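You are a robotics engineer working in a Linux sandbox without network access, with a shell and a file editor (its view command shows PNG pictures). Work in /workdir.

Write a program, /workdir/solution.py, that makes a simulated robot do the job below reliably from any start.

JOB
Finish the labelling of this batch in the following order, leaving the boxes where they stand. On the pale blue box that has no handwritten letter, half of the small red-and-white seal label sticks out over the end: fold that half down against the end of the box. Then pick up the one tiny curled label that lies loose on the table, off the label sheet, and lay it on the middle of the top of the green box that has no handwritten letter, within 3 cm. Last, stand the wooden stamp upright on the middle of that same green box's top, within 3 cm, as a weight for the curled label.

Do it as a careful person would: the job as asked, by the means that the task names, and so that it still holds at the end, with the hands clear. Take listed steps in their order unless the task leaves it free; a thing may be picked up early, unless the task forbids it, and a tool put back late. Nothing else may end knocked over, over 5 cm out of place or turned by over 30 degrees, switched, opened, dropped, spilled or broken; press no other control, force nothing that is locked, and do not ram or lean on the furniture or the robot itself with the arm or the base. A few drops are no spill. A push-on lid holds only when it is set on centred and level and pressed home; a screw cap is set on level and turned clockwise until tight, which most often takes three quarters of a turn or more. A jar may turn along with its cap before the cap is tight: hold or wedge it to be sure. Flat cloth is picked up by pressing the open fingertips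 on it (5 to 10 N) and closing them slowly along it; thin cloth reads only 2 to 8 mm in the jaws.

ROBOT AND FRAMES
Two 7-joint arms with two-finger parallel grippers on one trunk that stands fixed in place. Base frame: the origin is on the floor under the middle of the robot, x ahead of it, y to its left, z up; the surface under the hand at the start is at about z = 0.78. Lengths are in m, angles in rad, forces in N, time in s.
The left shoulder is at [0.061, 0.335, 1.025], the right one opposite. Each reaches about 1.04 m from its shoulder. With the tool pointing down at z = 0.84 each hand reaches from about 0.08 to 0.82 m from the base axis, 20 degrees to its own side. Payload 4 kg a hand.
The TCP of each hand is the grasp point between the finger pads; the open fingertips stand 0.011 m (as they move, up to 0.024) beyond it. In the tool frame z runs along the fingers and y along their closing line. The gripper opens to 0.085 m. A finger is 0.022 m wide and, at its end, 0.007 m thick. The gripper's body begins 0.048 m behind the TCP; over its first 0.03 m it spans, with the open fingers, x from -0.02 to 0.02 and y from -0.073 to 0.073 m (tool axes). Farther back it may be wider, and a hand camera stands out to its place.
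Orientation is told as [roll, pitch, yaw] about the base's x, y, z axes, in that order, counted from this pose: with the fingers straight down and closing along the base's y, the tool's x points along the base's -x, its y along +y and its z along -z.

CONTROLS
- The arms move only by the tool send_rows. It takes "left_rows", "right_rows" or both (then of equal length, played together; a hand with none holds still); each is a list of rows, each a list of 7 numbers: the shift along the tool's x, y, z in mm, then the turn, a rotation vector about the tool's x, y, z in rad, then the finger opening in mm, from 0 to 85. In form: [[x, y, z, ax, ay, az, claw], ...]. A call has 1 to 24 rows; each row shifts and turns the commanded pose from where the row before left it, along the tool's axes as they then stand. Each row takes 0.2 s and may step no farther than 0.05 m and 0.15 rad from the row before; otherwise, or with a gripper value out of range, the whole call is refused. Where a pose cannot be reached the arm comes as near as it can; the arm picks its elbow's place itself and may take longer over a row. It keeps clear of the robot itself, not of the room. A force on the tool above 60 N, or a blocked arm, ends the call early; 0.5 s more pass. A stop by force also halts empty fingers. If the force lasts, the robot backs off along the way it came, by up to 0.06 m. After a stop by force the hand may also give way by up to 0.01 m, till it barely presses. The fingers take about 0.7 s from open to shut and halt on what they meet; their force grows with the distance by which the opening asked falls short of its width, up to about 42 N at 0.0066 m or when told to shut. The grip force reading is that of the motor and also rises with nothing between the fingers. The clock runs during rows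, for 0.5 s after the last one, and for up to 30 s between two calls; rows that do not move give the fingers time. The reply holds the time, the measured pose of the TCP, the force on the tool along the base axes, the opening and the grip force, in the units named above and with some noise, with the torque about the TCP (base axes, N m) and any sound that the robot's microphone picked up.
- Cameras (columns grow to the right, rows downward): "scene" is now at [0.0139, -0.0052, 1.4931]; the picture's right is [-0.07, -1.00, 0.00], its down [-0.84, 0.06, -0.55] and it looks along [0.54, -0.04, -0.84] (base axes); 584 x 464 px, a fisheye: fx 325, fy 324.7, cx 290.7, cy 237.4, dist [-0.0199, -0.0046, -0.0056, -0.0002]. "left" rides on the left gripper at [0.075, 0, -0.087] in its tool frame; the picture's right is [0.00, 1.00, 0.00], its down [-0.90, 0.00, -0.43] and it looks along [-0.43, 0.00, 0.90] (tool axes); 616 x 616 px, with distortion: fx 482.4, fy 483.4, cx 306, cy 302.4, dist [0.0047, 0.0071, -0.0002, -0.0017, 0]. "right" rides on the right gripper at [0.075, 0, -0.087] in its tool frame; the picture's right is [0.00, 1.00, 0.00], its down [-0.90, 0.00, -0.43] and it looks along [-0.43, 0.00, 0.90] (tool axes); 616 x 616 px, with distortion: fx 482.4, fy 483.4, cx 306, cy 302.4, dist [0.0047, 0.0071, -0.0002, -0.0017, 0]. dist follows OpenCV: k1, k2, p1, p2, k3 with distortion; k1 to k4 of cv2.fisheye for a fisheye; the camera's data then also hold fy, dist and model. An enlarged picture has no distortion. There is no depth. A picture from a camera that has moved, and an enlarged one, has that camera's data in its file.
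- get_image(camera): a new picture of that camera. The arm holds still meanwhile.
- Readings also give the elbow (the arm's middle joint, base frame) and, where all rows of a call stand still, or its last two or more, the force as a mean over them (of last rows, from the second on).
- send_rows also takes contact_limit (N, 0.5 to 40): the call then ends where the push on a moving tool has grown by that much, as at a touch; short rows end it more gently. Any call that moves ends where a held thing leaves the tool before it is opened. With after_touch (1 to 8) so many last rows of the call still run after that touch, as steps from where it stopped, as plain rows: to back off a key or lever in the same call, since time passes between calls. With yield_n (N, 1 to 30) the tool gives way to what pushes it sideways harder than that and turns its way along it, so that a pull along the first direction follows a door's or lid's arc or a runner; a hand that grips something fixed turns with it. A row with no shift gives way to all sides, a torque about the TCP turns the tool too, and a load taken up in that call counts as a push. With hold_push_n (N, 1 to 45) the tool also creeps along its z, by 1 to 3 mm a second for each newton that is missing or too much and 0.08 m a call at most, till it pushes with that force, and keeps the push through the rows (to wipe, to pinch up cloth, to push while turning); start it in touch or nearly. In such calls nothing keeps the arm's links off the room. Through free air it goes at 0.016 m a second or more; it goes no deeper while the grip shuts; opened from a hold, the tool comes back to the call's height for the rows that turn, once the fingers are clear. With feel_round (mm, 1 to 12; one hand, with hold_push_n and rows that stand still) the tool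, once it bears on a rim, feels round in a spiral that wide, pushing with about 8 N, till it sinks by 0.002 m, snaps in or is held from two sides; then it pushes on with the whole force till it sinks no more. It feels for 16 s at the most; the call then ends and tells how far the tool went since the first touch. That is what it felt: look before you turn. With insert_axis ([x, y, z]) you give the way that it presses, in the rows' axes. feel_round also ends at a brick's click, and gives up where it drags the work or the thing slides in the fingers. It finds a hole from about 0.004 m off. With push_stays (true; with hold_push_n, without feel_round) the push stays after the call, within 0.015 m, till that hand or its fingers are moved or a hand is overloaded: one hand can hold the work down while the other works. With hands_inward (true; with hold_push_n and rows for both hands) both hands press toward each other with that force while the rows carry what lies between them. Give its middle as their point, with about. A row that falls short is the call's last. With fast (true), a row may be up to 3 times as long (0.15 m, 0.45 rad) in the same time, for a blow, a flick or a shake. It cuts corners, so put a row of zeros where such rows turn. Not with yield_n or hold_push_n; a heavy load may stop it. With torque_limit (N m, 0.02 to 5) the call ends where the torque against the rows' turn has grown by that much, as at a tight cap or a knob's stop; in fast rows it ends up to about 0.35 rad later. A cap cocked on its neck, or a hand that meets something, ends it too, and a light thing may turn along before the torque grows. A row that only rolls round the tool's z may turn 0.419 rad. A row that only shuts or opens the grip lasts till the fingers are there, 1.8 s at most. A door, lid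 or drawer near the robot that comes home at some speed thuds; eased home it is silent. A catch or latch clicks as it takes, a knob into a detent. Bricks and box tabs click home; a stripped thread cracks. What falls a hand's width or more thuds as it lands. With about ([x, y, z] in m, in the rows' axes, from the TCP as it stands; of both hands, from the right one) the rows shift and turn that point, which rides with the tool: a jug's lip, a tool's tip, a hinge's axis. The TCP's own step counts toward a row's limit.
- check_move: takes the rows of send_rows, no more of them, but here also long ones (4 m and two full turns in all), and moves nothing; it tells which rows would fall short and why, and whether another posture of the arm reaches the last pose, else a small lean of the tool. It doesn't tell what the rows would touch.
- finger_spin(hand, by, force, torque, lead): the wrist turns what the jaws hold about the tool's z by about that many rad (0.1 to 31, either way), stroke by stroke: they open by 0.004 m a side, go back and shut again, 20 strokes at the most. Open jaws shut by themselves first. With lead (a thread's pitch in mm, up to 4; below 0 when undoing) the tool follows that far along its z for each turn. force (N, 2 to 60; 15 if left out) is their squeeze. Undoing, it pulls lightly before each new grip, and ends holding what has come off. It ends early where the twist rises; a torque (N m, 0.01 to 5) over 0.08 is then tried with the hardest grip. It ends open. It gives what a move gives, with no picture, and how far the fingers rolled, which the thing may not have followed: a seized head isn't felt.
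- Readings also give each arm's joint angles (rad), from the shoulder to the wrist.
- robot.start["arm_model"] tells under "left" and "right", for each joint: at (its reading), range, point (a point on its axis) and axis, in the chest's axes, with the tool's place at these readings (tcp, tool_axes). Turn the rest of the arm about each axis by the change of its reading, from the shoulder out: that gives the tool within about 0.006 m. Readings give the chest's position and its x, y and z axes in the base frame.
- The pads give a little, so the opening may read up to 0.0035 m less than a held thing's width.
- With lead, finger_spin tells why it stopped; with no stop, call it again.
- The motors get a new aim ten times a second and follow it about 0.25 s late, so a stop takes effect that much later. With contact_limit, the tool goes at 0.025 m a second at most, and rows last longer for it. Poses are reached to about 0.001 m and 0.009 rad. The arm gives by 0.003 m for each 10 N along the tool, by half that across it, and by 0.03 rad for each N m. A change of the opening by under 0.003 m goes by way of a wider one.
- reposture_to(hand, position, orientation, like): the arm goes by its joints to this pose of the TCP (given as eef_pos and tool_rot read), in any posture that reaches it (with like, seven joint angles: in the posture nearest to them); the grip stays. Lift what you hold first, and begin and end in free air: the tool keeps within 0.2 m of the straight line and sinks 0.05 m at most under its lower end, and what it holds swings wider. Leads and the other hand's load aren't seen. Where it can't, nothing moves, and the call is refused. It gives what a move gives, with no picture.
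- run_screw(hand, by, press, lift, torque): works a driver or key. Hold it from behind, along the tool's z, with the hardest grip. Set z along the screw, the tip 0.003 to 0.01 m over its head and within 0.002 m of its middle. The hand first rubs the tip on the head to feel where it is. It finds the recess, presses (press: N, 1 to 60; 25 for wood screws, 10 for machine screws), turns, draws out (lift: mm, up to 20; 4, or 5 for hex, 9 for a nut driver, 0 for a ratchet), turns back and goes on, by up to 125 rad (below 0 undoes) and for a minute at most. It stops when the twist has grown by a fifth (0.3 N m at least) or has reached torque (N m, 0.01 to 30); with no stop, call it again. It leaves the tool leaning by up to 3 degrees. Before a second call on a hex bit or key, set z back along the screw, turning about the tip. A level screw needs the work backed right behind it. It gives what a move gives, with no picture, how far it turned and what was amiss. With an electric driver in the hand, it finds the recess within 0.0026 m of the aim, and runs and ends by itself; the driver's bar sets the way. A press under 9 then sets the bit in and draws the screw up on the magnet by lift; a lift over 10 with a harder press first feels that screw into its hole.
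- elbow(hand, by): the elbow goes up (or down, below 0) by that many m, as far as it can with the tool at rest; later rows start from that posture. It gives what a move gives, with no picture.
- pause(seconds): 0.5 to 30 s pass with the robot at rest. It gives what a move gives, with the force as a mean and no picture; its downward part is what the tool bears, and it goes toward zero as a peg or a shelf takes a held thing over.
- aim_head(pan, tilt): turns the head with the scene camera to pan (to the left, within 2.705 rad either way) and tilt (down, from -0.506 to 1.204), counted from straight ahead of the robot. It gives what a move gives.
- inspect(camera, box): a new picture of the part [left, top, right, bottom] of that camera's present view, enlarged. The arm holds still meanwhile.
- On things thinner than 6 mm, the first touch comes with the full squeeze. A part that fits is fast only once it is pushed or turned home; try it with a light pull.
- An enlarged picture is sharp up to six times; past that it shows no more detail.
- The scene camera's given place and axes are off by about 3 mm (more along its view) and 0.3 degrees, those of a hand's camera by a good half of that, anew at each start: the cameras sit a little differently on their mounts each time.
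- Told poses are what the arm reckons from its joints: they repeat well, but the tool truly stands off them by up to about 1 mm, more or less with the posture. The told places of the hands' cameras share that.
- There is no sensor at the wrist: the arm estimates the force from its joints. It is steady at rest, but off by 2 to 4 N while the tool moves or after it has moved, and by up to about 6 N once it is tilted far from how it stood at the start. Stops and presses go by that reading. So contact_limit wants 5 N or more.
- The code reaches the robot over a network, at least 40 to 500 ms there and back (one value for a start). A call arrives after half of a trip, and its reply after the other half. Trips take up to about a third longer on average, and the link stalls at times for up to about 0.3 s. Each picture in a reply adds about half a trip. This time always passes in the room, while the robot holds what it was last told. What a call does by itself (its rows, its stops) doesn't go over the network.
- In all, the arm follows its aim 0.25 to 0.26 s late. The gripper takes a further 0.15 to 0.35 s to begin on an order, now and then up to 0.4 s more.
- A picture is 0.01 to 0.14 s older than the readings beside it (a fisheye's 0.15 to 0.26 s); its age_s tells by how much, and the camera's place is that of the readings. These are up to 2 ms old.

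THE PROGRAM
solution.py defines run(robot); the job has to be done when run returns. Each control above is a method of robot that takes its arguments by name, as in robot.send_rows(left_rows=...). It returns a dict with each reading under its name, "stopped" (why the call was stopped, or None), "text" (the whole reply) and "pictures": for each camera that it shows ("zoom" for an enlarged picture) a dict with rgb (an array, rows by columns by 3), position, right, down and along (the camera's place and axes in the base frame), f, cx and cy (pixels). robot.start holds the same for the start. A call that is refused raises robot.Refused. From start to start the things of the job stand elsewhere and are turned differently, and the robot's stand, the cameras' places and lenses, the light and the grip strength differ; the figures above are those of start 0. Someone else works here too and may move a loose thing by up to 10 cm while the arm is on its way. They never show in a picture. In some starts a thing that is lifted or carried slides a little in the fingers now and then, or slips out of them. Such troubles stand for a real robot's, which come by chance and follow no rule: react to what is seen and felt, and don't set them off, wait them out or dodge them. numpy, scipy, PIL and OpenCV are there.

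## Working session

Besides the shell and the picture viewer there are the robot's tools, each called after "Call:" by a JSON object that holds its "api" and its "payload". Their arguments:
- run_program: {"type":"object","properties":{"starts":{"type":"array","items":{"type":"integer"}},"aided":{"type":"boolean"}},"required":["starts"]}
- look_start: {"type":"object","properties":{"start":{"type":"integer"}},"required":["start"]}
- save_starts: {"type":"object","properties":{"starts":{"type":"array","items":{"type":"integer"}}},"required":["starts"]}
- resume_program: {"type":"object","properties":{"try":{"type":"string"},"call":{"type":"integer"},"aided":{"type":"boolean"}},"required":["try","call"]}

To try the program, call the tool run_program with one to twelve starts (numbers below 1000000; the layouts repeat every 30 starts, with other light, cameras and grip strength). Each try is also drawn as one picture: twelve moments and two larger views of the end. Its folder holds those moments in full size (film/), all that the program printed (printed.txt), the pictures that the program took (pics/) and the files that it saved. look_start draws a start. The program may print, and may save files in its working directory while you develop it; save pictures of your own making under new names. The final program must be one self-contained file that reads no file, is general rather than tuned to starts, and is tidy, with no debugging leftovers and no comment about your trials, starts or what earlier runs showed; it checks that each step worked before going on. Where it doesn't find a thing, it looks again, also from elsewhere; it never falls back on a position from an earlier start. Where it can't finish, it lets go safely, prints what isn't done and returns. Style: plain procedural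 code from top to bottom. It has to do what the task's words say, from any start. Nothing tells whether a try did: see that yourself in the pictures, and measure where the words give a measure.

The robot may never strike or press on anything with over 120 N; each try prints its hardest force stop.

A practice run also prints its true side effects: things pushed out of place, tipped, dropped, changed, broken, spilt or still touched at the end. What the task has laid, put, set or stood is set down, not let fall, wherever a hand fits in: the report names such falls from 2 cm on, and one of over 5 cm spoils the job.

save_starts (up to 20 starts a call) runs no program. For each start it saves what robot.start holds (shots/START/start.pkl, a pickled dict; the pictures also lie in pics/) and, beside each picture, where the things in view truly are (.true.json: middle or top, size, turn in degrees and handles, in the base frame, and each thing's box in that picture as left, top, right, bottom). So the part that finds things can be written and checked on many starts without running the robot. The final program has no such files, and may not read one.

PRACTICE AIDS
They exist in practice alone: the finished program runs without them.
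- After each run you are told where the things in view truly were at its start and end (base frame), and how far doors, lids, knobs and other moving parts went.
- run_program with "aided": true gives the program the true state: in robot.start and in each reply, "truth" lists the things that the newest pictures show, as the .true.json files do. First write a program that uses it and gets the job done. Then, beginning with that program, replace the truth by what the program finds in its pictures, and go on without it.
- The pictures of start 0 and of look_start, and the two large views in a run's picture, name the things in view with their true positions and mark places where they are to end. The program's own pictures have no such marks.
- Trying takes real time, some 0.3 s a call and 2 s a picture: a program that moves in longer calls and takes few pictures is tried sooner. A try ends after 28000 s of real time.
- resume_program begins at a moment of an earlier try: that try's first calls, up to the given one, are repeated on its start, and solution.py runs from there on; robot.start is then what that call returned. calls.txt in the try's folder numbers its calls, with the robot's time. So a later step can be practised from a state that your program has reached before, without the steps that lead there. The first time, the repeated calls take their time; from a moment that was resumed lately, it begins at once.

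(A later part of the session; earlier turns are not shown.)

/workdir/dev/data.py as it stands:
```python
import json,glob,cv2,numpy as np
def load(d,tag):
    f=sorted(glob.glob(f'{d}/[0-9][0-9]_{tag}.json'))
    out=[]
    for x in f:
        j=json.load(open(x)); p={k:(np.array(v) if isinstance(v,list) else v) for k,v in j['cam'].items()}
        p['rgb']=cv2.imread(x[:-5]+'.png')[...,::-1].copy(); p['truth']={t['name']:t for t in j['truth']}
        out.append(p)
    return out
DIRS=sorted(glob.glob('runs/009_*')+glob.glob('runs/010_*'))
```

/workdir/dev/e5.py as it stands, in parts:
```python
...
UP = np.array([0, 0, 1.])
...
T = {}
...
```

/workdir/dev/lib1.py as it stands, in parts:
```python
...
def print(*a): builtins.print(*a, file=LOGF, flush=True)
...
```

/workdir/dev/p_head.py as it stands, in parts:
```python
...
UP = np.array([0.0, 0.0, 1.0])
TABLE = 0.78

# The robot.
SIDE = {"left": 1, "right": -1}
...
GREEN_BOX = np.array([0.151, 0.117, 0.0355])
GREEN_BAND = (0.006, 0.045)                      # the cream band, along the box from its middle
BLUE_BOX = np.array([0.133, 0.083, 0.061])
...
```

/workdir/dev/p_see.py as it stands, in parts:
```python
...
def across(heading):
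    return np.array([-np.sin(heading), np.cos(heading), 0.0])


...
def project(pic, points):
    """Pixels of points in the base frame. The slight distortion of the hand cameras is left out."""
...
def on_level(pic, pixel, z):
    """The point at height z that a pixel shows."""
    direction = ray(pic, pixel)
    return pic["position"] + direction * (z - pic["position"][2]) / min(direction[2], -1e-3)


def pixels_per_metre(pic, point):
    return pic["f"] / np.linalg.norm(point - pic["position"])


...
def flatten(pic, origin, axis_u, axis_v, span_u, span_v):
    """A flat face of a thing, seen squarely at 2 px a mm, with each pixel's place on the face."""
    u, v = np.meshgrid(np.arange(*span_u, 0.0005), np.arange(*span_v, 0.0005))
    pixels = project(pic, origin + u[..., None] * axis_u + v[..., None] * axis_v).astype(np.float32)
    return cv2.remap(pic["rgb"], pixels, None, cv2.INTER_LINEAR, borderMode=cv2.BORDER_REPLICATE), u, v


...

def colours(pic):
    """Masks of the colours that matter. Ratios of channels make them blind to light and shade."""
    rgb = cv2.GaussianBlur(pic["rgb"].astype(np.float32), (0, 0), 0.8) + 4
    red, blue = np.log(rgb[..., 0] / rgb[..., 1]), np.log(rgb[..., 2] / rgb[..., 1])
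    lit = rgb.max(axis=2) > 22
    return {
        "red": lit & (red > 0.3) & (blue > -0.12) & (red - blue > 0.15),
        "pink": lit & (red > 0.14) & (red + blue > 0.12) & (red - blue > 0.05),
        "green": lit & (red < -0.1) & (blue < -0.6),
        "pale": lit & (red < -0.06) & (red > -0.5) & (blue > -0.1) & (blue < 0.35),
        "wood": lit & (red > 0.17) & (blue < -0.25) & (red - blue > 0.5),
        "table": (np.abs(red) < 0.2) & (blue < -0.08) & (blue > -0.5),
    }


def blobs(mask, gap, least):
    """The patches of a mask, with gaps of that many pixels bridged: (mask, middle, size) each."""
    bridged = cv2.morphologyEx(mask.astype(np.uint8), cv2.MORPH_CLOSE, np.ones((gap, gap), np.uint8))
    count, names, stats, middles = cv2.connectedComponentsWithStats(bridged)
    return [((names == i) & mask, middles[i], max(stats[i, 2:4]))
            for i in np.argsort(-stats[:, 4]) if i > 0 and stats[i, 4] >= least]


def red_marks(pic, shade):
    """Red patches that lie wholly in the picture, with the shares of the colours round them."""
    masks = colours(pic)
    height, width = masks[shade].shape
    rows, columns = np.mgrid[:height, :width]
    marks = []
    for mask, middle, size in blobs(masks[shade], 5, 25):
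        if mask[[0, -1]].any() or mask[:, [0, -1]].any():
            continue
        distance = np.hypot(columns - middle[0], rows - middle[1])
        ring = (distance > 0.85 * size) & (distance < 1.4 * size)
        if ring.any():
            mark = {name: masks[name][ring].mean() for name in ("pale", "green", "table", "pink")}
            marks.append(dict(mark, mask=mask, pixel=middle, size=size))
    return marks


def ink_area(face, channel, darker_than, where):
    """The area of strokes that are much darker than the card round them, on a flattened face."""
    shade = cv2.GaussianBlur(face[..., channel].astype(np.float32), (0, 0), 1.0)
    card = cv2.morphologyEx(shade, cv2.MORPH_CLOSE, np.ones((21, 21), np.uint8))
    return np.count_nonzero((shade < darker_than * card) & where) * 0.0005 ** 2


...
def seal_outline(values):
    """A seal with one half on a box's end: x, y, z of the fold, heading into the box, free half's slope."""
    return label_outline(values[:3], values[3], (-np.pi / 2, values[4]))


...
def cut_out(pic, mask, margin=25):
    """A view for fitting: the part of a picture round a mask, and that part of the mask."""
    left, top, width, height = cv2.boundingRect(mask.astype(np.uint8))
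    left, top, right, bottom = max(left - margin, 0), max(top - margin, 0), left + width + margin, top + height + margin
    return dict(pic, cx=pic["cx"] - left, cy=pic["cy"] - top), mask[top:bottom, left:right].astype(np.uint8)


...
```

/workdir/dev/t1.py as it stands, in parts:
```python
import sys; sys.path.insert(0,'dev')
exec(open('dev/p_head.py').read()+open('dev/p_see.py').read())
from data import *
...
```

```bash
cd /workdir && python3 - <<'EOF'
s=open('dev/p_see.py').read()
a=s.index('def colours(pic):'); b=s.index('def blobs(')
s=s[:a]+'''def tints(pic):
    """Red and blue against green, as log ratios, which are blind to light and shade."""
    rgb = cv2.GaussianBlur(pic["rgb"].astype(np.float32), (0, 0), 0.8) + 4
    return np.log(rgb[..., 0] / rgb[..., 1]), np.log(rgb[..., 2] / rgb[..., 1]), rgb.max(axis=2) > 18


def colour_cast(pic):
    """How far the table's tints in this picture are off their usual values."""
    red, blue, lit = tints(pic)
    spots = [(x, y, TABLE) for x in np.arange(0.35, 0.9, 0.01) for y in np.arange(-0.5, 0.5, 0.01)]
    u, v = project(pic, spots).T.astype(int)
    inside = (u >= 0) & (u < lit.shape[1]) & (v >= 0) & (v < lit.shape[0])
    u, v = u[inside], v[inside]
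    off = np.stack([red[v, u], blue[v, u]], axis=1) - TABLE_TINTS
    off = off[lit[v, u] & (np.abs(off) < 0.15).all(axis=1)]
    return np.median(off, axis=0) if len(off) > 30 else np.zeros(2)


def with_masks(pic, cast):
    """The picture with a mask for each colour that matters."""
    red, blue, lit = tints(pic)
    red, blue = red - cast[0], blue - cast[1]
    return dict(pic, masks={
        "red": lit & (red > 0.3) & (blue > -0.12) & (red - blue > 0.15),
        "pink": lit & (red > 0.13) & (red + blue > 0.1) & (red - blue > 0.05),
        "green": lit & (red < -0.1) & (blue < -0.6),
        "pale": lit & (red < -0.06) & (red > -0.5) & (blue > -0.06) & (blue < 0.35),
        "wood": lit & (red > 0.12) & (blue < -0.22) & (red - blue > 0.42),
        "table": (np.abs(red) < 0.15) & (blue < -0.08) & (blue > -0.45),
    })


'''+s[b:]
s=s.replace('    masks = colours(pic)\n','    masks = pic["masks"]\n')
open('dev/p_see.py','w').write(s)
h=open('dev/p_head.py').read()
h=h.replace('TABLE = 0.78\n','TABLE = 0.78\nTABLE_TINTS = np.array([0.0, -0.21])\n').replace('(0.006, 0.045) ','(0.006, 0.0485)')
open('dev/p_head.py','w').write(h)
EOF
cat > dev/tb.py <<'EOF'
import sys,time; sys.path.insert(0,'dev')
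import os
exec(''.join(open('dev/'+f).read() for f in ('p_head.py','p_see.py','p_find.py') if os.path.exists('dev/'+f)))
from data import *
np.set_printoptions(suppress=True,linewidth=200,precision=3)
def get(d,tag):
    wide={'tile':'scene'}.get(tag,tag.rstrip('z'))
    ps=load(d,tag); ws=load(d,wide)
    if not ps: return []
    c=colour_cast(ws[-1])
    return [dict(with_masks(p,c),cast=c) for p in ps]
def over(p,parts,mask=None):
    im=np.clip(p['rgb'].astype(float)*110/max(np.percentile(p['rgb'],70),1),0,255).astype(np.uint8)[...,::-1].copy()
    if mask is not None: im[mask>0]=im[mask>0]//2+np.array([127,0,127],np.uint8)
    for part in parts:
        cv2.polylines(im,[cv2.convexHull((project(p,part)*16).astype(np.int32))],True,(0,255,255),1,shift=4)
    return im
def sheet(ims,cols,sz,out='v/a.png'):
    o=[]
    for im in ims:
        s=sz/max(im.shape[:2]); im=cv2.resize(im,None,fx=s,fy=s,interpolation=cv2.INTER_AREA)
        c=np.zeros((sz,sz,3),np.uint8); c[:im.shape[0],:im.shape[1]]=im[:sz,:sz]; o.append(c)
    while len(o)%cols: o.append(o[0]*0)
    cv2.imwrite(out,np.vstack([np.hstack(o[i:i+cols]) for i in range(0,len(o),cols)]))
G,L,ST='face of the half-sealed charger box','curled stray label','rubber stamp'
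EOF
cat > dev/t2.py <<'EOF'
exec(open('dev/tb.py').read())
for d in DIRS:
    sc=get(d,'scene')[0]; g=np.array(sc['truth'][G]['top'])
    print(d,'cast',sc['cast'],[get(d,t)[0]['cast'] for t in ('sealfar','sealA','sealB','green','labA','laid') if get(d,t)])
    for i,p in enumerate(get(d,'tile')):
        for m in red_marks(p,'pink'):
            P=on_level(p,m['pixel'],.78); Q=on_level(p,m['pixel'],.903)
            sz=m['size']/pixels_per_metre(p,P)*1000
            if 5<sz<35 and m['pink']<.1 and (m['pale']>.4 or m['table']>.3):
                print('   ',i,(P-g)[:2],(Q-g)[:2],'size %.0f'%sz,'n',m['mask'].sum(),' '.join('%s %.2f'%(k,m[k]) for k in ('pale','green','table','pink')))
EOF
python3 dev/t2.py
```

```text
runs/009_start2 cast [-0.001 -0.026] [array([ 0.002, -0.013]), array([-0.004, -0.007]), array([-0.002, -0.012]), array([-0.008, -0.017]), array([-0.013, -0.014]), array([-0.013, -0.007])]
    0 [0.035 0.102] [-0.089  0.054] size 16 n 136 pale 0.00 green 0.26 table 0.72 pink 0.00
    1 [ 0.256 -0.218] [ 0.095 -0.212] size 16 n 145 pale 1.00 green 0.00 table 0.00 pink 0.00
    1 [ 0.259 -0.326] [ 0.097 -0.301] size 19 n 138 pale 1.00 green 0.00 table 0.00 pink 0.00
    1 [ 0.162 -0.308] [ 0.017 -0.286] size 12 n 61 pale 1.00 green 0.00 table 0.00 pink 0.00
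    1 [ 0.164 -0.211] [ 0.018 -0.206] size 12 n 41 pale 1.00 green 0.00 table 0.00 pink 0.00
runs/009_start28 cast [-0.042  0.02 ] [array([-0.019, -0.01 ]), array([-0.022, -0.009]), array([-0.022, -0.014]), array([-0.036,  0.016]), array([-0.039,  0.014]), array([-0.038,  0.027])]
    0 [0.019 0.091] [-0.102  0.062] size 16 n 139 pale 0.00 green 0.12 table 0.87 pink 0.00
    1 [ 0.243 -0.355] [ 0.083 -0.308] size 19 n 126 pale 1.00 green 0.00 table 0.00 pink 0.00
    1 [ 0.239 -0.247] [ 0.08  -0.218] size 15 n 121 pale 1.00 green 0.00 table 0.00 pink 0.00
    1 [ 0.147 -0.324] [ 0.004 -0.283] size 12 n 53 pale 1.00 green 0.00 table 0.00 pink 0.00
    2 [ 0.147 -0.324] [ 0.004 -0.283] size 12 n 26 pale 1.00 green 0.00 table 0.00 pink 0.00
runs/009_start5 cast [-0.039  0.044] [array([-0.039,  0.061]), array([-0.043,  0.067]), array([-0.044,  0.063]), array([-0.004,  0.034]), array([-0.007,  0.037]), array([-0.007,  0.045])]
    1 [0.027 0.1  ] [-0.096  0.086] size 16 n 168 pale 0.00 green 0.02 table 0.97 pink 0.00
    1 [ 0.244 -0.255] [ 0.085 -0.208] size 16 n 116 pale 1.00 green 0.00 table 0.00 pink 0.00
    2 [ 0.243 -0.25 ] [ 0.084 -0.204] size 15 n 35 pale 0.98 green 0.00 table 0.00 pink 0.00
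    2 [ 0.258 -0.366] [ 0.096 -0.301] size 13 n 21 pale 0.83 green 0.00 table 0.00 pink 0.00
runs/010_start108 cast [-0.028  0.058] [array([-0.051,  0.032]), array([-0.052,  0.038]), array([-0.056,  0.039]), array([-0.038,  0.043]), array([-0.042,  0.043]), array([-0.04 ,  0.053])]
    1 [0.03  0.095] [-0.076  0.082] size 16 n 207 pale 0.00 green 0.02 table 0.97 pink 0.00
    1 [ 0.154 -0.231] [ 0.027 -0.189] size 12 n 50 pale 0.99 green 0.00 table 0.00 pink 0.00
    2 [ 0.236 -0.261] [ 0.095 -0.213] size 16 n 109 pale 1.00 green 0.00 table 0.00 pink 0.00
    2 [ 0.24 -0.37] [ 0.098 -0.304] size 19 n 100 pale 0.99 green 0.00 table 0.00 pink 0.00
    2 [ 0.154 -0.328] [ 0.027 -0.269] size 14 n 39 pale 1.00 green 0.00 table 0.00 pink 0.00
runs/010_start36 cast [-0.049  0.029] [array([ 0.048, -0.02 ]), array([ 0.046, -0.017]), array([ 0.045, -0.018]), array([-0.049,  0.047]), array([-0.054,  0.047]), array([-0.052,  0.055])]
    0 [0.133 0.218] [-0.008  0.184] size 12 n 30 pale 0.23 green 0.00 table 0.35 pink 0.03
    1 [0.03  0.102] [-0.093  0.088] size 16 n 173 pale 0.00 green 0.01 table 0.98 pink 0.00
    1 [ 0.252 -0.255] [ 0.092 -0.208] size 15 n 109 pale 1.00 green 0.00 table 0.00 pink 0.00
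    2 [ 0.253 -0.261] [ 0.092 -0.213] size 13 n 25 pale 0.90 green 0.00 table 0.00 pink 0.03
    2 [ 0.252 -0.25 ] [ 0.091 -0.204] size 14 n 24 pale 0.95 green 0.00 table 0.00 pink 0.01
runs/010_start37 cast [ 0.03  -0.046] [array([ 0.026, -0.009]), array([ 0.024, -0.005]), array([ 0.021, -0.   ]), array([ 0.041, -0.036]), array([ 0.036, -0.032]), array([ 0.041, -0.027])]
    1 [0.025 0.101] [-0.071  0.087] size 17 n 207 pale 0.00 green 0.04 table 0.95 pink 0.00
    2 [ 0.223 -0.366] [ 0.093 -0.301] size 17 n 66 pale 1.00 green 0.00 table 0.00 pink 0.00
    2 [ 0.219 -0.252] [ 0.089 -0.206] size 15 n 44 pale 0.99 green 0.00 table 0.00 pink 0.00
    2 [ 0.219 -0.262] [ 0.089 -0.214] size 14 n 31 pale 0.94 green 0.00 table 0.00 pink 0.02
runs/010_start40 cast [ 0.014 -0.044] [array([-0.035, -0.033]), array([-0.039, -0.026]), array([-0.036, -0.034]), array([ 0.002, -0.042]), array([-0.003, -0.043]), array([-0.002, -0.031])]
    0 [0.018 0.097] [-0.103  0.076] size 17 n 137 pale 0.00 green 0.08 table 0.91 pink 0.00
    1 [0.018 0.098] [-0.103  0.076] size 16 n 173 pale 0.00 green 0.05 table 0.94 pink 0.00
    1 [ 0.238 -0.249] [ 0.08  -0.212] size 16 n 128 pale 1.00 green 0.00 table 0.00 pink 0.00
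    1 [ 0.147 -0.225] [ 0.004 -0.192] size 12 n 44 pale 1.00 green 0.00 table 0.00 pink 0.00
    1 [-0.051 -0.023] [-0.16  -0.024] size 17 n 18 pale 0.00 green 0.18 table 0.78 pink 0.00
    2 [ 0.244 -0.358] [ 0.085 -0.302] size 18 n 46 pale 1.00 green 0.00 table 0.00 pink 0.00
    2 [ 0.146 -0.321] [ 0.004 -0.272] size 13 n 27 pale 1.00 green 0.00 table 0.00 pink 0.00
runs/010_start46 cast [ 0.022 -0.007] [array([ 0.036, -0.067]), array([ 0.034, -0.066]), array([ 0.031, -0.063]), array([ 0.043, -0.03 ]), array([ 0.036, -0.022]), array([ 0.042, -0.018])]
    0 [0.022 0.098] [-0.083  0.076] size 16 n 167 pale 0.00 green 0.08 table 0.91 pink 0.00
    1 [0.022 0.098] [-0.083  0.077] size 17 n 205 pale 0.00 green 0.08 table 0.91 pink 0.00
    1 [ 0.22  -0.248] [ 0.082 -0.211] size 15 n 164 pale 1.00 green 0.00 table 0.00 pink 0.00
    1 [ 0.14  -0.224] [ 0.015 -0.191] size 12 n 49 pale 1.00 green 0.00 table 0.00 pink 0.00
    2 [ 0.22  -0.248] [ 0.082 -0.211] size 15 n 105 pale 1.00 green 0.00 table 0.00 pink 0.00
    2 [ 0.222 -0.356] [ 0.083 -0.301] size 18 n 88 pale 1.00 green 0.00 table 0.00 pink 0.00
    2 [ 0.139 -0.32 ] [ 0.014 -0.271] size 13 n 35 pale 1.00 green 0.00 table 0.00 pink 0.00
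runs/010_start50 cast [ 0.023 -0.005] [array([ 0.064, -0.038]), array([ 0.066, -0.038]), array([ 0.061, -0.03 ]), array([ 0.029, -0.024]), array([ 0.022, -0.02 ]), array([ 0.026, -0.012])]
    0 [0.032 0.102] [-0.065  0.054] size 16 n 177 pale 0.00 green 0.27 table 0.72 pink 0.00
    1 [ 0.227 -0.323] [ 0.096 -0.298] size 18 n 190 pale 1.00 green 0.00 table 0.00 pink 0.00
    1 [ 0.226 -0.216] [ 0.095 -0.21 ] size 15 n 177 pale 1.00 green 0.00 table 0.00 pink 0.00
    1 [ 0.149 -0.305] [ 0.031 -0.284] size 12 n 67 pale 1.00 green 0.00 table 0.00 pink 0.00
    1 [ 0.15  -0.209] [ 0.032 -0.204] size 12 n 54 pale 1.00 green 0.00 table 0.00 pink 0.00
runs/010_start54 cast [ 0.022 -0.057] [array([ 0.026, -0.057]), array([ 0.026, -0.06 ]), array([ 0.022, -0.051]), array([ 0.01 , -0.007]), array([ 0.004, -0.003]), array([0.007, 0.003])]
    0 [0.025 0.101] [-0.072  0.053] size 17 n 185 pale 0.00 green 0.29 table 0.70 pink 0.00
    1 [ 0.219 -0.218] [ 0.089 -0.211] size 16 n 208 pale 0.99 green 0.00 table 0.00 pink 0.00
    1 [ 0.22  -0.326] [ 0.09  -0.301] size 18 n 201 pale 0.99 green 0.00 table 0.00 pink 0.00
    1 [ 0.142 -0.308] [ 0.026 -0.286] size 13 n 73 pale 0.99 green 0.00 table 0.00 pink 0.00
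    1 [ 0.143 -0.211] [ 0.026 -0.206] size 12 n 68 pale 0.99 green 0.00 table 0.00 pink 0.00
runs/010_start63 cast [ 0.043 -0.037] [array([ 0.034, -0.059]), array([ 0.031, -0.055]), array([ 0.028, -0.056]), array([ 0.034, -0.033]), array([ 0.027, -0.027]), array([ 0.03 , -0.019])]
    0 [0.02  0.099] [-0.084  0.068] size 16 n 148 pale 0.00 green 0.14 table 0.85 pink 0.00
    1 [ 0.222 -0.237] [ 0.084 -0.211] size 15 n 155 pale 1.00 green 0.00 table 0.00 pink 0.00
    1 [ 0.225 -0.345] [ 0.086 -0.3  ] size 18 n 150 pale 1.00 green 0.00 table 0.00 pink 0.00
    1 [ 0.141 -0.316] [ 0.016 -0.276] size 12 n 57 pale 1.00 green 0.00 table 0.00 pink 0.00
    1 [ 0.142 -0.219] [ 0.017 -0.195] size 12 n 47 pale 1.00 green 0.00 table 0.00 pink 0.00
    1 [ 0.054 -0.019] [-0.056 -0.029] size 8 n 10 pale 0.00 green 0.00 table 0.65 pink 0.00
    2 [ 0.226 -0.345] [ 0.086 -0.3  ] size 17 n 60 pale 1.00 green 0.00 table 0.00 pink 0.00
    2 [ 0.141 -0.316] [ 0.016 -0.276] size 12 n 26 pale 1.00 green 0.00 table 0.00 pink 0.00
runs/010_start72 cast [0.017 0.022] [array([0.006, 0.009]), array([0.003, 0.016]), array([0.   , 0.016]), array([0.016, 0.019]), array([0.013, 0.019]), array([0.015, 0.034])]
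    0 [0.019 0.094] [-0.085  0.073] size 16 n 167 pale 0.00 green 0.06 table 0.92 pink 0.00
    1 [0.02  0.094] [-0.085  0.073] size 17 n 211 pale 0.00 green 0.07 table 0.91 pink 0.00
    1 [ 0.219 -0.252] [ 0.081 -0.215] size 16 n 190 pale 1.00 green 0.00 table 0.00 pink 0.00
    1 [ 0.138 -0.228] [ 0.014 -0.194] size 13 n 67 pale 0.99 green 0.00 table 0.00 pink 0.00
    2 [ 0.218 -0.252] [ 0.08  -0.215] size 16 n 131 pale 1.00 green 0.00 table 0.00 pink 0.00
    2 [ 0.219 -0.36 ] [ 0.081 -0.304] size 18 n 116 pale 1.00 green 0.00 table 0.00 pink 0.00
    2 [ 0.137 -0.324] [ 0.013 -0.274] size 14 n 45 pale 1.00 green 0.00 table 0.00 pink 0.00
    2 [ 0.138 -0.228] [ 0.014 -0.194] size 12 n 35 pale 1.00 green 0.00 table 0.00 pink 0.00
```

```bash
cd /workdir && sed -i 's/"pink": lit & (red > 0.13) & (red + blue > 0.1) & (red - blue > 0.05),/"pink": lit \& (red > 0.05) \& (red + blue > 0.07) \& (red - blue > -0.05),/' dev/p_see.py && python3 dev/t2.py | cut -c1-130 | grep -v cast | awk '{print}' | head -90
```

```text
    0 [0.034 0.102] [-0.089  0.054] size 17 n 188 pale 0.00 green 0.28 table 0.71 pink 0.00
    0 [ 0.237 -0.059] [ 0.079 -0.079] size 21 n 110 pale 0.00 green 0.63 table 0.31 pink 0.00
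    0 [ 0.009 -0.026] [-0.111 -0.053] size 10 n 38 pale 0.00 green 0.07 table 0.58 pink 0.02
    0 [ 0.077 -0.024] [-0.054 -0.051] size 10 n 33 pale 0.00 green 0.06 table 0.69 pink 0.00
    0 [-0.036 -0.016] [-0.148 -0.044] size 18 n 23 pale 0.00 green 0.15 table 0.76 pink 0.00
    1 [ 0.259 -0.326] [ 0.097 -0.301] size 20 n 223 pale 1.00 green 0.00 table 0.00 pink 0.00
    1 [ 0.258 -0.218] [ 0.096 -0.212] size 16 n 208 pale 1.00 green 0.00 table 0.00 pink 0.00
    1 [ 0.162 -0.308] [ 0.017 -0.286] size 13 n 83 pale 1.00 green 0.00 table 0.00 pink 0.00
    1 [ 0.164 -0.211] [ 0.018 -0.206] size 13 n 79 pale 1.00 green 0.00 table 0.00 pink 0.00
    1 [-0.035 -0.028] [-0.147 -0.054] size 15 n 26 pale 0.00 green 0.24 table 0.74 pink 0.00
    0 [0.018 0.091] [-0.103  0.062] size 16 n 189 pale 0.00 green 0.11 table 0.87 pink 0.00
    1 [ 0.242 -0.355] [ 0.083 -0.308] size 20 n 213 pale 0.99 green 0.00 table 0.00 pink 0.00
    1 [ 0.24  -0.247] [ 0.081 -0.219] size 16 n 194 pale 1.00 green 0.00 table 0.00 pink 0.00
    1 [ 0.147 -0.325] [ 0.004 -0.283] size 13 n 84 pale 1.00 green 0.00 table 0.00 pink 0.00
    1 [ 0.148 -0.228] [ 0.005 -0.203] size 13 n 74 pale 1.00 green 0.00 table 0.00 pink 0.00
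    1 [-0.05  -0.028] [-0.159 -0.037] size 18 n 36 pale 0.00 green 0.19 table 0.78 pink 0.00
    2 [ 0.242 -0.355] [ 0.083 -0.308] size 20 n 128 pale 1.00 green 0.00 table 0.00 pink 0.00
    2 [ 0.147 -0.325] [ 0.004 -0.283] size 13 n 52 pale 1.00 green 0.00 table 0.00 pink 0.00
    1 [0.027 0.1  ] [-0.096  0.086] size 16 n 227 pale 0.00 green 0.02 table 0.97 pink 0.00
    1 [ 0.245 -0.255] [ 0.085 -0.208] size 17 n 192 pale 1.00 green 0.00 table 0.00 pink 0.00
    1 [ 0.154 -0.225] [ 0.01  -0.184] size 13 n 69 pale 1.00 green 0.00 table 0.00 pink 0.00
    1 [-0.043 -0.02 ] [-0.153 -0.013] size 18 n 38 pale 0.00 green 0.21 table 0.77 pink 0.00
    2 [ 0.245 -0.255] [ 0.085 -0.208] size 16 n 126 pale 1.00 green 0.00 table 0.00 pink 0.00
    2 [ 0.247 -0.363] [ 0.087 -0.298] size 20 n 127 pale 1.00 green 0.00 table 0.00 pink 0.00
    2 [ 0.152 -0.321] [ 0.009 -0.263] size 13 n 52 pale 1.00 green 0.00 table 0.00 pink 0.00
    2 [ 0.154 -0.226] [ 0.01  -0.184] size 12 n 43 pale 1.00 green 0.00 table 0.00 pink 0.00
    1 [0.03  0.095] [-0.076  0.082] size 17 n 261 pale 0.00 green 0.03 table 0.96 pink 0.00
    1 [ 0.154 -0.232] [ 0.027 -0.189] size 13 n 85 pale 0.99 green 0.00 table 0.00 pink 0.00
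    1 [ 0.001 -0.042] [-0.1   -0.032] size 8 n 29 pale 0.00 green 0.02 table 0.88 pink 0.00
    2 [ 0.238 -0.37 ] [ 0.097 -0.303] size 20 n 171 pale 1.00 green 0.00 table 0.00 pink 0.00
    2 [ 0.236 -0.261] [ 0.095 -0.213] size 17 n 167 pale 1.00 green 0.00 table 0.00 pink 0.00
    2 [ 0.155 -0.328] [ 0.027 -0.269] size 14 n 58 pale 1.00 green 0.00 table 0.00 pink 0.00
    2 [ 0.154 -0.231] [ 0.027 -0.189] size 13 n 58 pale 1.00 green 0.00 table 0.00 pink 0.00
    1 [0.03  0.102] [-0.093  0.088] size 16 n 235 pale 0.00 green 0.01 table 0.99 pink 0.00
    1 [ 0.254 -0.255] [ 0.093 -0.209] size 17 n 187 pale 1.00 green 0.00 table 0.00 pink 0.00
    1 [ 0.161 -0.226] [ 0.015 -0.184] size 12 n 67 pale 1.00 green 0.00 table 0.00 pink 0.00
    1 [-0.039 -0.02 ] [-0.15  -0.013] size 18 n 44 pale 0.00 green 0.20 table 0.78 pink 0.00
    2 [ 0.254 -0.255] [ 0.092 -0.209] size 15 n 119 pale 1.00 green 0.00 table 0.00 pink 0.00
    2 [ 0.257 -0.365] [ 0.095 -0.299] size 20 n 123 pale 1.00 green 0.00 table 0.00 pink 0.00
    2 [ 0.16  -0.323] [ 0.015 -0.264] size 12 n 46 pale 1.00 green 0.00 table 0.00 pink 0.00
    2 [ 0.16  -0.226] [ 0.015 -0.184] size 13 n 34 pale 1.00 green 0.00 table 0.00 pink 0.00
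    1 [0.025 0.101] [-0.071  0.087] size 17 n 274 pale 0.00 green 0.04 table 0.95 pink 0.00
    1 [ 0.143 -0.227] [ 0.026 -0.185] size 13 n 78 pale 1.00 green 0.00 table 0.00 pink 0.00
    2 [ 0.22  -0.365] [ 0.09 -0.3 ] size 19 n 151 pale 1.00 green 0.00 table 0.00 pink 0.00
    2 [ 0.219 -0.256] [ 0.089 -0.209] size 16 n 140 pale 1.00 green 0.00 table 0.00 pink 0.00
    2 [ 0.142 -0.323] [ 0.026 -0.265] size 14 n 53 pale 1.00 green 0.00 table 0.00 pink 0.00
    2 [ 0.143 -0.227] [ 0.026 -0.185] size 13 n 38 pale 1.00 green 0.00 table 0.00 pink 0.00
    0 [0.018 0.098] [-0.103  0.076] size 17 n 191 pale 0.00 green 0.08 table 0.91 pink 0.00
    1 [0.018 0.098] [-0.103  0.076] size 16 n 234 pale 0.00 green 0.07 table 0.92 pink 0.00
    1 [ 0.239 -0.25 ] [ 0.08  -0.212] size 17 n 197 pale 1.00 green 0.00 table 0.00 pink 0.00
    1 [ 0.147 -0.226] [ 0.004 -0.192] size 12 n 73 pale 1.00 green 0.00 table 0.00 pink 0.00
    1 [-0.051 -0.022] [-0.16  -0.024] size 18 n 45 pale 0.00 green 0.20 table 0.78 pink 0.00
    2 [ 0.242 -0.358] [ 0.083 -0.302] size 19 n 133 pale 1.00 green 0.00 table 0.00 pink 0.00
    2 [ 0.147 -0.322] [ 0.004 -0.272] size 13 n 50 pale 1.00 green 0.00 table 0.00 pink 0.00
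    0 [0.021 0.098] [-0.083  0.076] size 17 n 216 pale 0.00 green 0.10 table 0.88 pink 0.00
    1 [0.022 0.098] [-0.083  0.076] size 17 n 265 pale 0.00 green 0.08 table 0.91 pink 0.00
    1 [ 0.221 -0.248] [ 0.082 -0.211] size 16 n 239 pale 1.00 green 0.00 table 0.00 pink 0.00
    1 [ 0.14  -0.224] [ 0.015 -0.191] size 13 n 79 pale 1.00 green 0.00 table 0.00 pink 0.00
    1 [-0.011 -0.036] [-0.11  -0.035] size 8 n 32 pale 0.00 green 0.01 table 0.88 pink 0.00
    2 [ 0.221 -0.355] [ 0.083 -0.3  ] size 19 n 156 pale 1.00 green 0.00 table 0.00 pink 0.00
    2 [ 0.221 -0.248] [ 0.083 -0.211] size 17 n 151 pale 1.00 green 0.00 table 0.00 pink 0.00
    2 [ 0.139 -0.32 ] [ 0.015 -0.271] size 13 n 54 pale 1.00 green 0.00 table 0.00 pink 0.00
    0 [0.032 0.102] [-0.066  0.054] size 18 n 236 pale 0.00 green 0.30 table 0.69 pink 0.00
    1 [ 0.227 -0.323] [ 0.096 -0.298] size 19 n 259 pale 0.99 green 0.00 table 0.00 pink 0.00
    1 [ 0.226 -0.216] [ 0.095 -0.209] size 16 n 246 pale 1.00 green 0.00 table 0.00 pink 0.00
    1 [ 0.149 -0.306] [ 0.031 -0.284] size 13 n 94 pale 1.00 green 0.00 table 0.00 pink 0.00
    1 [ 0.15  -0.209] [ 0.032 -0.204] size 12 n 88 pale 1.00 green 0.00 table 0.00 pink 0.00
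    0 [0.025 0.101] [-0.072  0.053] size 18 n 248 pale 0.00 green 0.30 table 0.69 pink 0.00
    0 [ 0.06  -0.025] [-0.043 -0.051] size 11 n 20 pale 0.00 green 0.12 table 0.67 pink 0.05
    1 [ 0.219 -0.326] [ 0.09  -0.301] size 18 n 279 pale 0.99 green 0.00 table 0.00 pink 0.00
    1 [ 0.219 -0.218] [ 0.089 -0.211] size 16 n 269 pale 0.99 green 0.00 table 0.00 pink 0.00
    1 [ 0.143 -0.211] [ 0.026 -0.206] size 13 n 102 pale 0.99 green 0.00 table 0.00 pink 0.00
    1 [ 0.143 -0.308] [ 0.026 -0.286] size 13 n 100 pale 0.99 green 0.00 table 0.00 pink 0.00
    1 [ 0.193 -0.049] [ 0.067 -0.071] size 12 n 24 pale 0.00 green 0.29 table 0.52 pink 0.09
    0 [0.02  0.098] [-0.084  0.068] size 16 n 209 pale 0.00 green 0.14 table 0.84 pink 0.00
    1 [ 0.224 -0.345] [ 0.085 -0.3  ] size 20 n 233 pale 1.00 green 0.00 table 0.00 pink 0.00
    1 [ 0.223 -0.238] [ 0.084 -0.211] size 16 n 208 pale 1.00 green 0.00 table 0.00 pink 0.00
    1 [ 0.142 -0.316] [ 0.017 -0.276] size 14 n 80 pale 1.00 green 0.00 table 0.00 pink 0.00
    1 [ 0.142 -0.22 ] [ 0.017 -0.196] size 13 n 77 pale 1.00 green 0.00 table 0.00 pink 0.00
    2 [ 0.224 -0.345] [ 0.085 -0.3  ] size 19 n 144 pale 1.00 green 0.00 table 0.00 pink 0.00
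    2 [ 0.141 -0.316] [ 0.016 -0.276] size 13 n 55 pale 1.00 green 0.00 table 0.00 pink 0.00
    0 [0.019 0.094] [-0.085  0.073] size 16 n 216 pale 0.00 green 0.06 table 0.92 pink 0.00
    1 [0.02  0.094] [-0.085  0.073] size 17 n 266 pale 0.00 green 0.07 table 0.91 pink 0.00
    1 [ 0.219 -0.252] [ 0.081 -0.215] size 16 n 249 pale 1.00 green 0.00 table 0.00 pink 0.00
    1 [ 0.139 -0.228] [ 0.014 -0.194] size 14 n 92 pale 0.99 green 0.00 table 0.00 pink 0.00
    1 [-0.012 -0.041] [-0.111 -0.039] size 7 n 34 pale 0.00 green 0.00 table 0.89 pink 0.00
    2 [ 0.219 -0.36 ] [ 0.081 -0.304] size 19 n 184 pale 0.99 green 0.00 table 0.00 pink 0.00
    2 [ 0.219 -0.253] [ 0.081 -0.215] size 17 n 174 pale 1.00 green 0.00 table 0.00 pink 0.00
    2 [ 0.138 -0.227] [ 0.014 -0.194] size 15 n 66 pale 1.00 green 0.00 table 0.00 pink 0.00
    2 [ 0.137 -0.324] [ 0.013 -0.274] size 14 n 66 pale 1.00 green 0.00 table 0.00 pink 0.00
```

```bash
cd /workdir && cat > dev/p_find.py <<'EOF'


# ---------------------------------------------------------------- things in a picture

def centred(outline, values, view):
    """The values, shifted at their height so that the outline lies on the middle of the view's mask."""
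    pic, mask = view
    values = np.array(values, float)
    wanted = on_level(pic, np.argwhere(mask).mean(axis=0)[::-1], values[2])
    values[:2] = wanted[:2]
    middle = np.mean([part.mean(axis=0) for part in outline(values)], axis=0)
    values[:2] += (wanted - on_level(pic, project(pic, middle), values[2]))[:2]
    return values


def measure_seal(pic, mark, levels):
    view = cut_out(pic, mark["mask"])
    line_of_sight = ray(pic, mark["pixel"])
    facing = np.arctan2(line_of_sight[1], line_of_sight[0])
    guesses = [centred(seal_outline, (0, 0, z, facing + turn, slope), view)
               for z in levels for turn in np.arange(-1.2, 1.3, 0.15) for slope in (0, 0.4, 0.8, 1.2, 1.6)]
    return fit(seal_outline, [view], guesses, (0.0006, 0.0006, 0, 0.08, 0.2))


def measure_label(pic, mark, level):
    view = cut_out(pic, mark["mask"])
    guesses = [centred(curled_outline, (0, 0, level, heading, slope), view)
               for heading in np.arange(0, 2 * np.pi, 0.15) for slope in (0.2, 0.7, 1.1, 1.5, 1.9)]
    return fit(curled_outline, [view], guesses, (0.0006, 0.0006, 0, 0.08, 0.2), keep=5)


def seal_box_ink(pic, seal):
    """The area of black strokes on the end of the box that bears this seal. Its print is teal."""
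    face, u, v = flatten(pic, seal[:3], across(seal[3]), -UP, (-0.034, 0.034), (0.006, 0.05))
    return ink_area(face, 2, 0.45, (np.abs(u) > 0.008) | (v > 0.011))
EOF
cat > dev/t3.py <<'EOF'
exec(open('dev/tb.py').read())
ims=[]
for d in DIRS:
    sc=get(d,'scene')[0]; g=np.array(sc['truth'][G]['top']); S=np.array([g[0]+.09,g[1]-.301,.903])
    for tag in sys.argv[1:]:
      for p in get(d,tag):
        parts=[]
        for m in red_marks(p,'red'):
            if m['pale']<.6: continue
            t=time.time()
            v,s=measure_seal(p,m,[.8415,.903]); parts+=seal_outline(v)
            print(d[5:],tag,(v[:3]-S)*1000,'head %.0f slope %.0f'%tuple(np.degrees(v[3:])),'match %.2f'%s,'ink %.0f'%(seal_box_ink(p,v)*1e6),'%.1fs'%(time.time()-t))
        ims.append(over(p,parts,p['masks']['red']))
sheet(ims[:12],4,400)
EOF
python3 dev/t3.py sealfarz
```

```text
009_start2 sealfarz [ 1.536 87.964  0.   ] head 6 slope 2 match 0.82 ink 45 0.2s
009_start2 sealfarz [ 0.229 -0.442  0.   ] head 9 slope 69 match 0.77 ink 0 0.2s
009_start2 sealfarz [ -2.118   4.332 -61.5  ] head 6 slope 107 match 0.29 ink 44 0.2s
009_start2 sealfarz [  4.197  95.79  -61.5  ] head -83 slope 100 match 0.44 ink 12 0.2s
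009_start2 sealfarz [  6.011  82.72  -61.5  ] head 43 slope -62 match 0.35 ink 41 0.2s
009_start28 sealfarz [-1.988 89.078  0.   ] head 5 slope 2 match 0.82 ink 43 0.2s
009_start28 sealfarz [-2.674  0.335  0.   ] head 5 slope 73 match 0.76 ink 0 0.2s
009_start28 sealfarz [ -4.268  98.235 -61.5  ] head -75 slope 84 match 0.26 ink 2 0.2s
009_start28 sealfarz [ -3.     84.355 -61.5  ] head 45 slope 96 match 0.21 ink 56 0.2s
009_start28 sealfarz [ -6.111  12.666 -61.5  ] head -112 slope 67 match 0.29 ink 2 0.2s
009_start28 sealfarz [  3.34   -2.482 -61.5  ] head -97 slope 1 match 0.17 ink 22 0.2s
009_start5 sealfarz [ 2.295 90.958  0.   ] head 5 slope 4 match 0.85 ink 44 0.2s
009_start5 sealfarz [1.179 1.054 0.   ] head 7 slope 69 match 0.79 ink 0 0.2s
009_start5 sealfarz [  1.787   4.191 -61.5  ] head 8 slope 123 match 0.53 ink 45 0.2s
009_start5 sealfarz [  3.794  99.872 -61.5  ] head -76 slope -75 match 0.41 ink 9 0.2s
009_start5 sealfarz [  0.434  90.632 -61.5  ] head -88 slope 80 match 0.28 ink 0 0.2s
010_start108 sealfarz [ 0.313 88.553  0.   ] head 4 slope 3 match 0.83 ink 45 0.2s
010_start108 sealfarz [-0.394 -0.186  0.   ] head 8 slope 70 match 0.77 ink 0 0.2s
010_start108 sealfarz [ -3.748  97.115 -61.5  ] head 71 slope 102 match 0.39 ink 6 0.2s
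010_start108 sealfarz [  2.808  83.479 -61.5  ] head 46 slope 75 match 0.23 ink 35 0.2s
010_start108 sealfarz [ -2.244   9.635 -61.5  ] head -103 slope 86 match 0.21 ink 1 0.2s
010_start108 sealfarz [  3.143  -3.164 -61.5  ] head -111 slope 98 match 0.45 ink 7 0.2s
010_start36 sealfarz [ 0.28  88.496  0.   ] head 5 slope 3 match 0.86 ink 55 0.2s
010_start36 sealfarz [-0.842 -0.974  0.   ] head 6 slope 68 match 0.83 ink 0 0.2s
010_start36 sealfarz [ -0.002  91.151 -61.5  ] head 8 slope 126 match 0.67 ink 75 0.2s
010_start36 sealfarz [ -3.439   3.679 -61.5  ] head 7 slope 107 match 0.34 ink 70 0.2s
010_start37 sealfarz [ 2.652 88.826  0.   ] head 5 slope 5 match 0.91 ink 63 0.2s
010_start37 sealfarz [1.525 0.119 0.   ] head 6 slope 68 match 0.89 ink 5 0.2s
010_start37 sealfarz [  3.255  91.387 -61.5  ] head 4 slope 125 match 0.78 ink 97 0.2s
010_start37 sealfarz [ -1.218   4.732 -61.5  ] head 8 slope 101 match 0.35 ink 90 0.2s
010_start40 sealfarz [-1.955 87.748  0.   ] head 4 slope 3 match 0.86 ink 52 0.2s
010_start40 sealfarz [-3.045 -1.555  0.   ] head 7 slope 69 match 0.80 ink 0 0.2s
010_start40 sealfarz [ -1.946  90.63  -61.5  ] head -1 slope 126 match 0.60 ink 69 0.2s
010_start40 sealfarz [ -6.288   3.695 -61.5  ] head 6 slope 103 match 0.29 ink 57 0.2s
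010_start46 sealfarz [-0.795 88.889  0.   ] head 5 slope 3 match 0.88 ink 58 0.2s
010_start46 sealfarz [-1.617  1.004  0.   ] head 8 slope 69 match 0.84 ink 0 0.2s
010_start46 sealfarz [ -0.109  91.808 -61.5  ] head 4 slope 127 match 0.70 ink 83 0.2s
010_start46 sealfarz [ -3.274   4.98  -61.5  ] head 7 slope 106 match 0.35 ink 73 0.2s
010_start50 sealfarz [-1.841 90.089  0.   ] head 5 slope 2 match 0.85 ink 51 0.2s
010_start50 sealfarz [-2.714  1.501  0.   ] head 6 slope 71 match 0.81 ink 0 0.2s
010_start50 sealfarz [ -3.301  92.381 -61.5  ] head 4 slope 121 match 0.45 ink 71 0.2s
010_start50 sealfarz [ -4.988   5.139 -61.5  ] head 3 slope 116 match 0.39 ink 55 0.2s
010_start54 sealfarz [-0.469 87.301  0.   ] head 5 slope 3 match 0.85 ink 52 0.2s
010_start54 sealfarz [-1.919 -1.52   0.   ] head 7 slope 71 match 0.81 ink 0 0.2s
010_start54 sealfarz [ -0.331  90.119 -61.5  ] head 6 slope 128 match 0.64 ink 74 0.2s
010_start54 sealfarz [ -0.898   1.027 -61.5  ] head 5 slope 126 match 0.68 ink 62 0.2s
010_start63 sealfarz [-0.136 88.042  0.   ] head 4 slope 5 match 0.89 ink 58 0.2s
010_start63 sealfarz [-1.065 -1.736  0.   ] head 6 slope 67 match 0.84 ink 0 0.2s
010_start63 sealfarz [ -0.372  90.794 -61.5  ] head 2 slope 126 match 0.72 ink 86 0.2s
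010_start63 sealfarz [ -4.424   3.323 -61.5  ] head 5 slope 103 match 0.33 ink 72 0.2s
010_start72 sealfarz [ 1.722 88.939  0.   ] head 4 slope 3 match 0.86 ink 50 0.2s
010_start72 sealfarz [ 0.051 -0.416  0.   ] head 5 slope 69 match 0.79 ink 0 0.2s
010_start72 sealfarz [  1.694  92.079 -61.5  ] head -1 slope 127 match 0.62 ink 66 0.2s
010_start72 sealfarz [ -2.414   4.313 -61.5  ] head 5 slope 113 match 0.33 ink 57 0.2s
```

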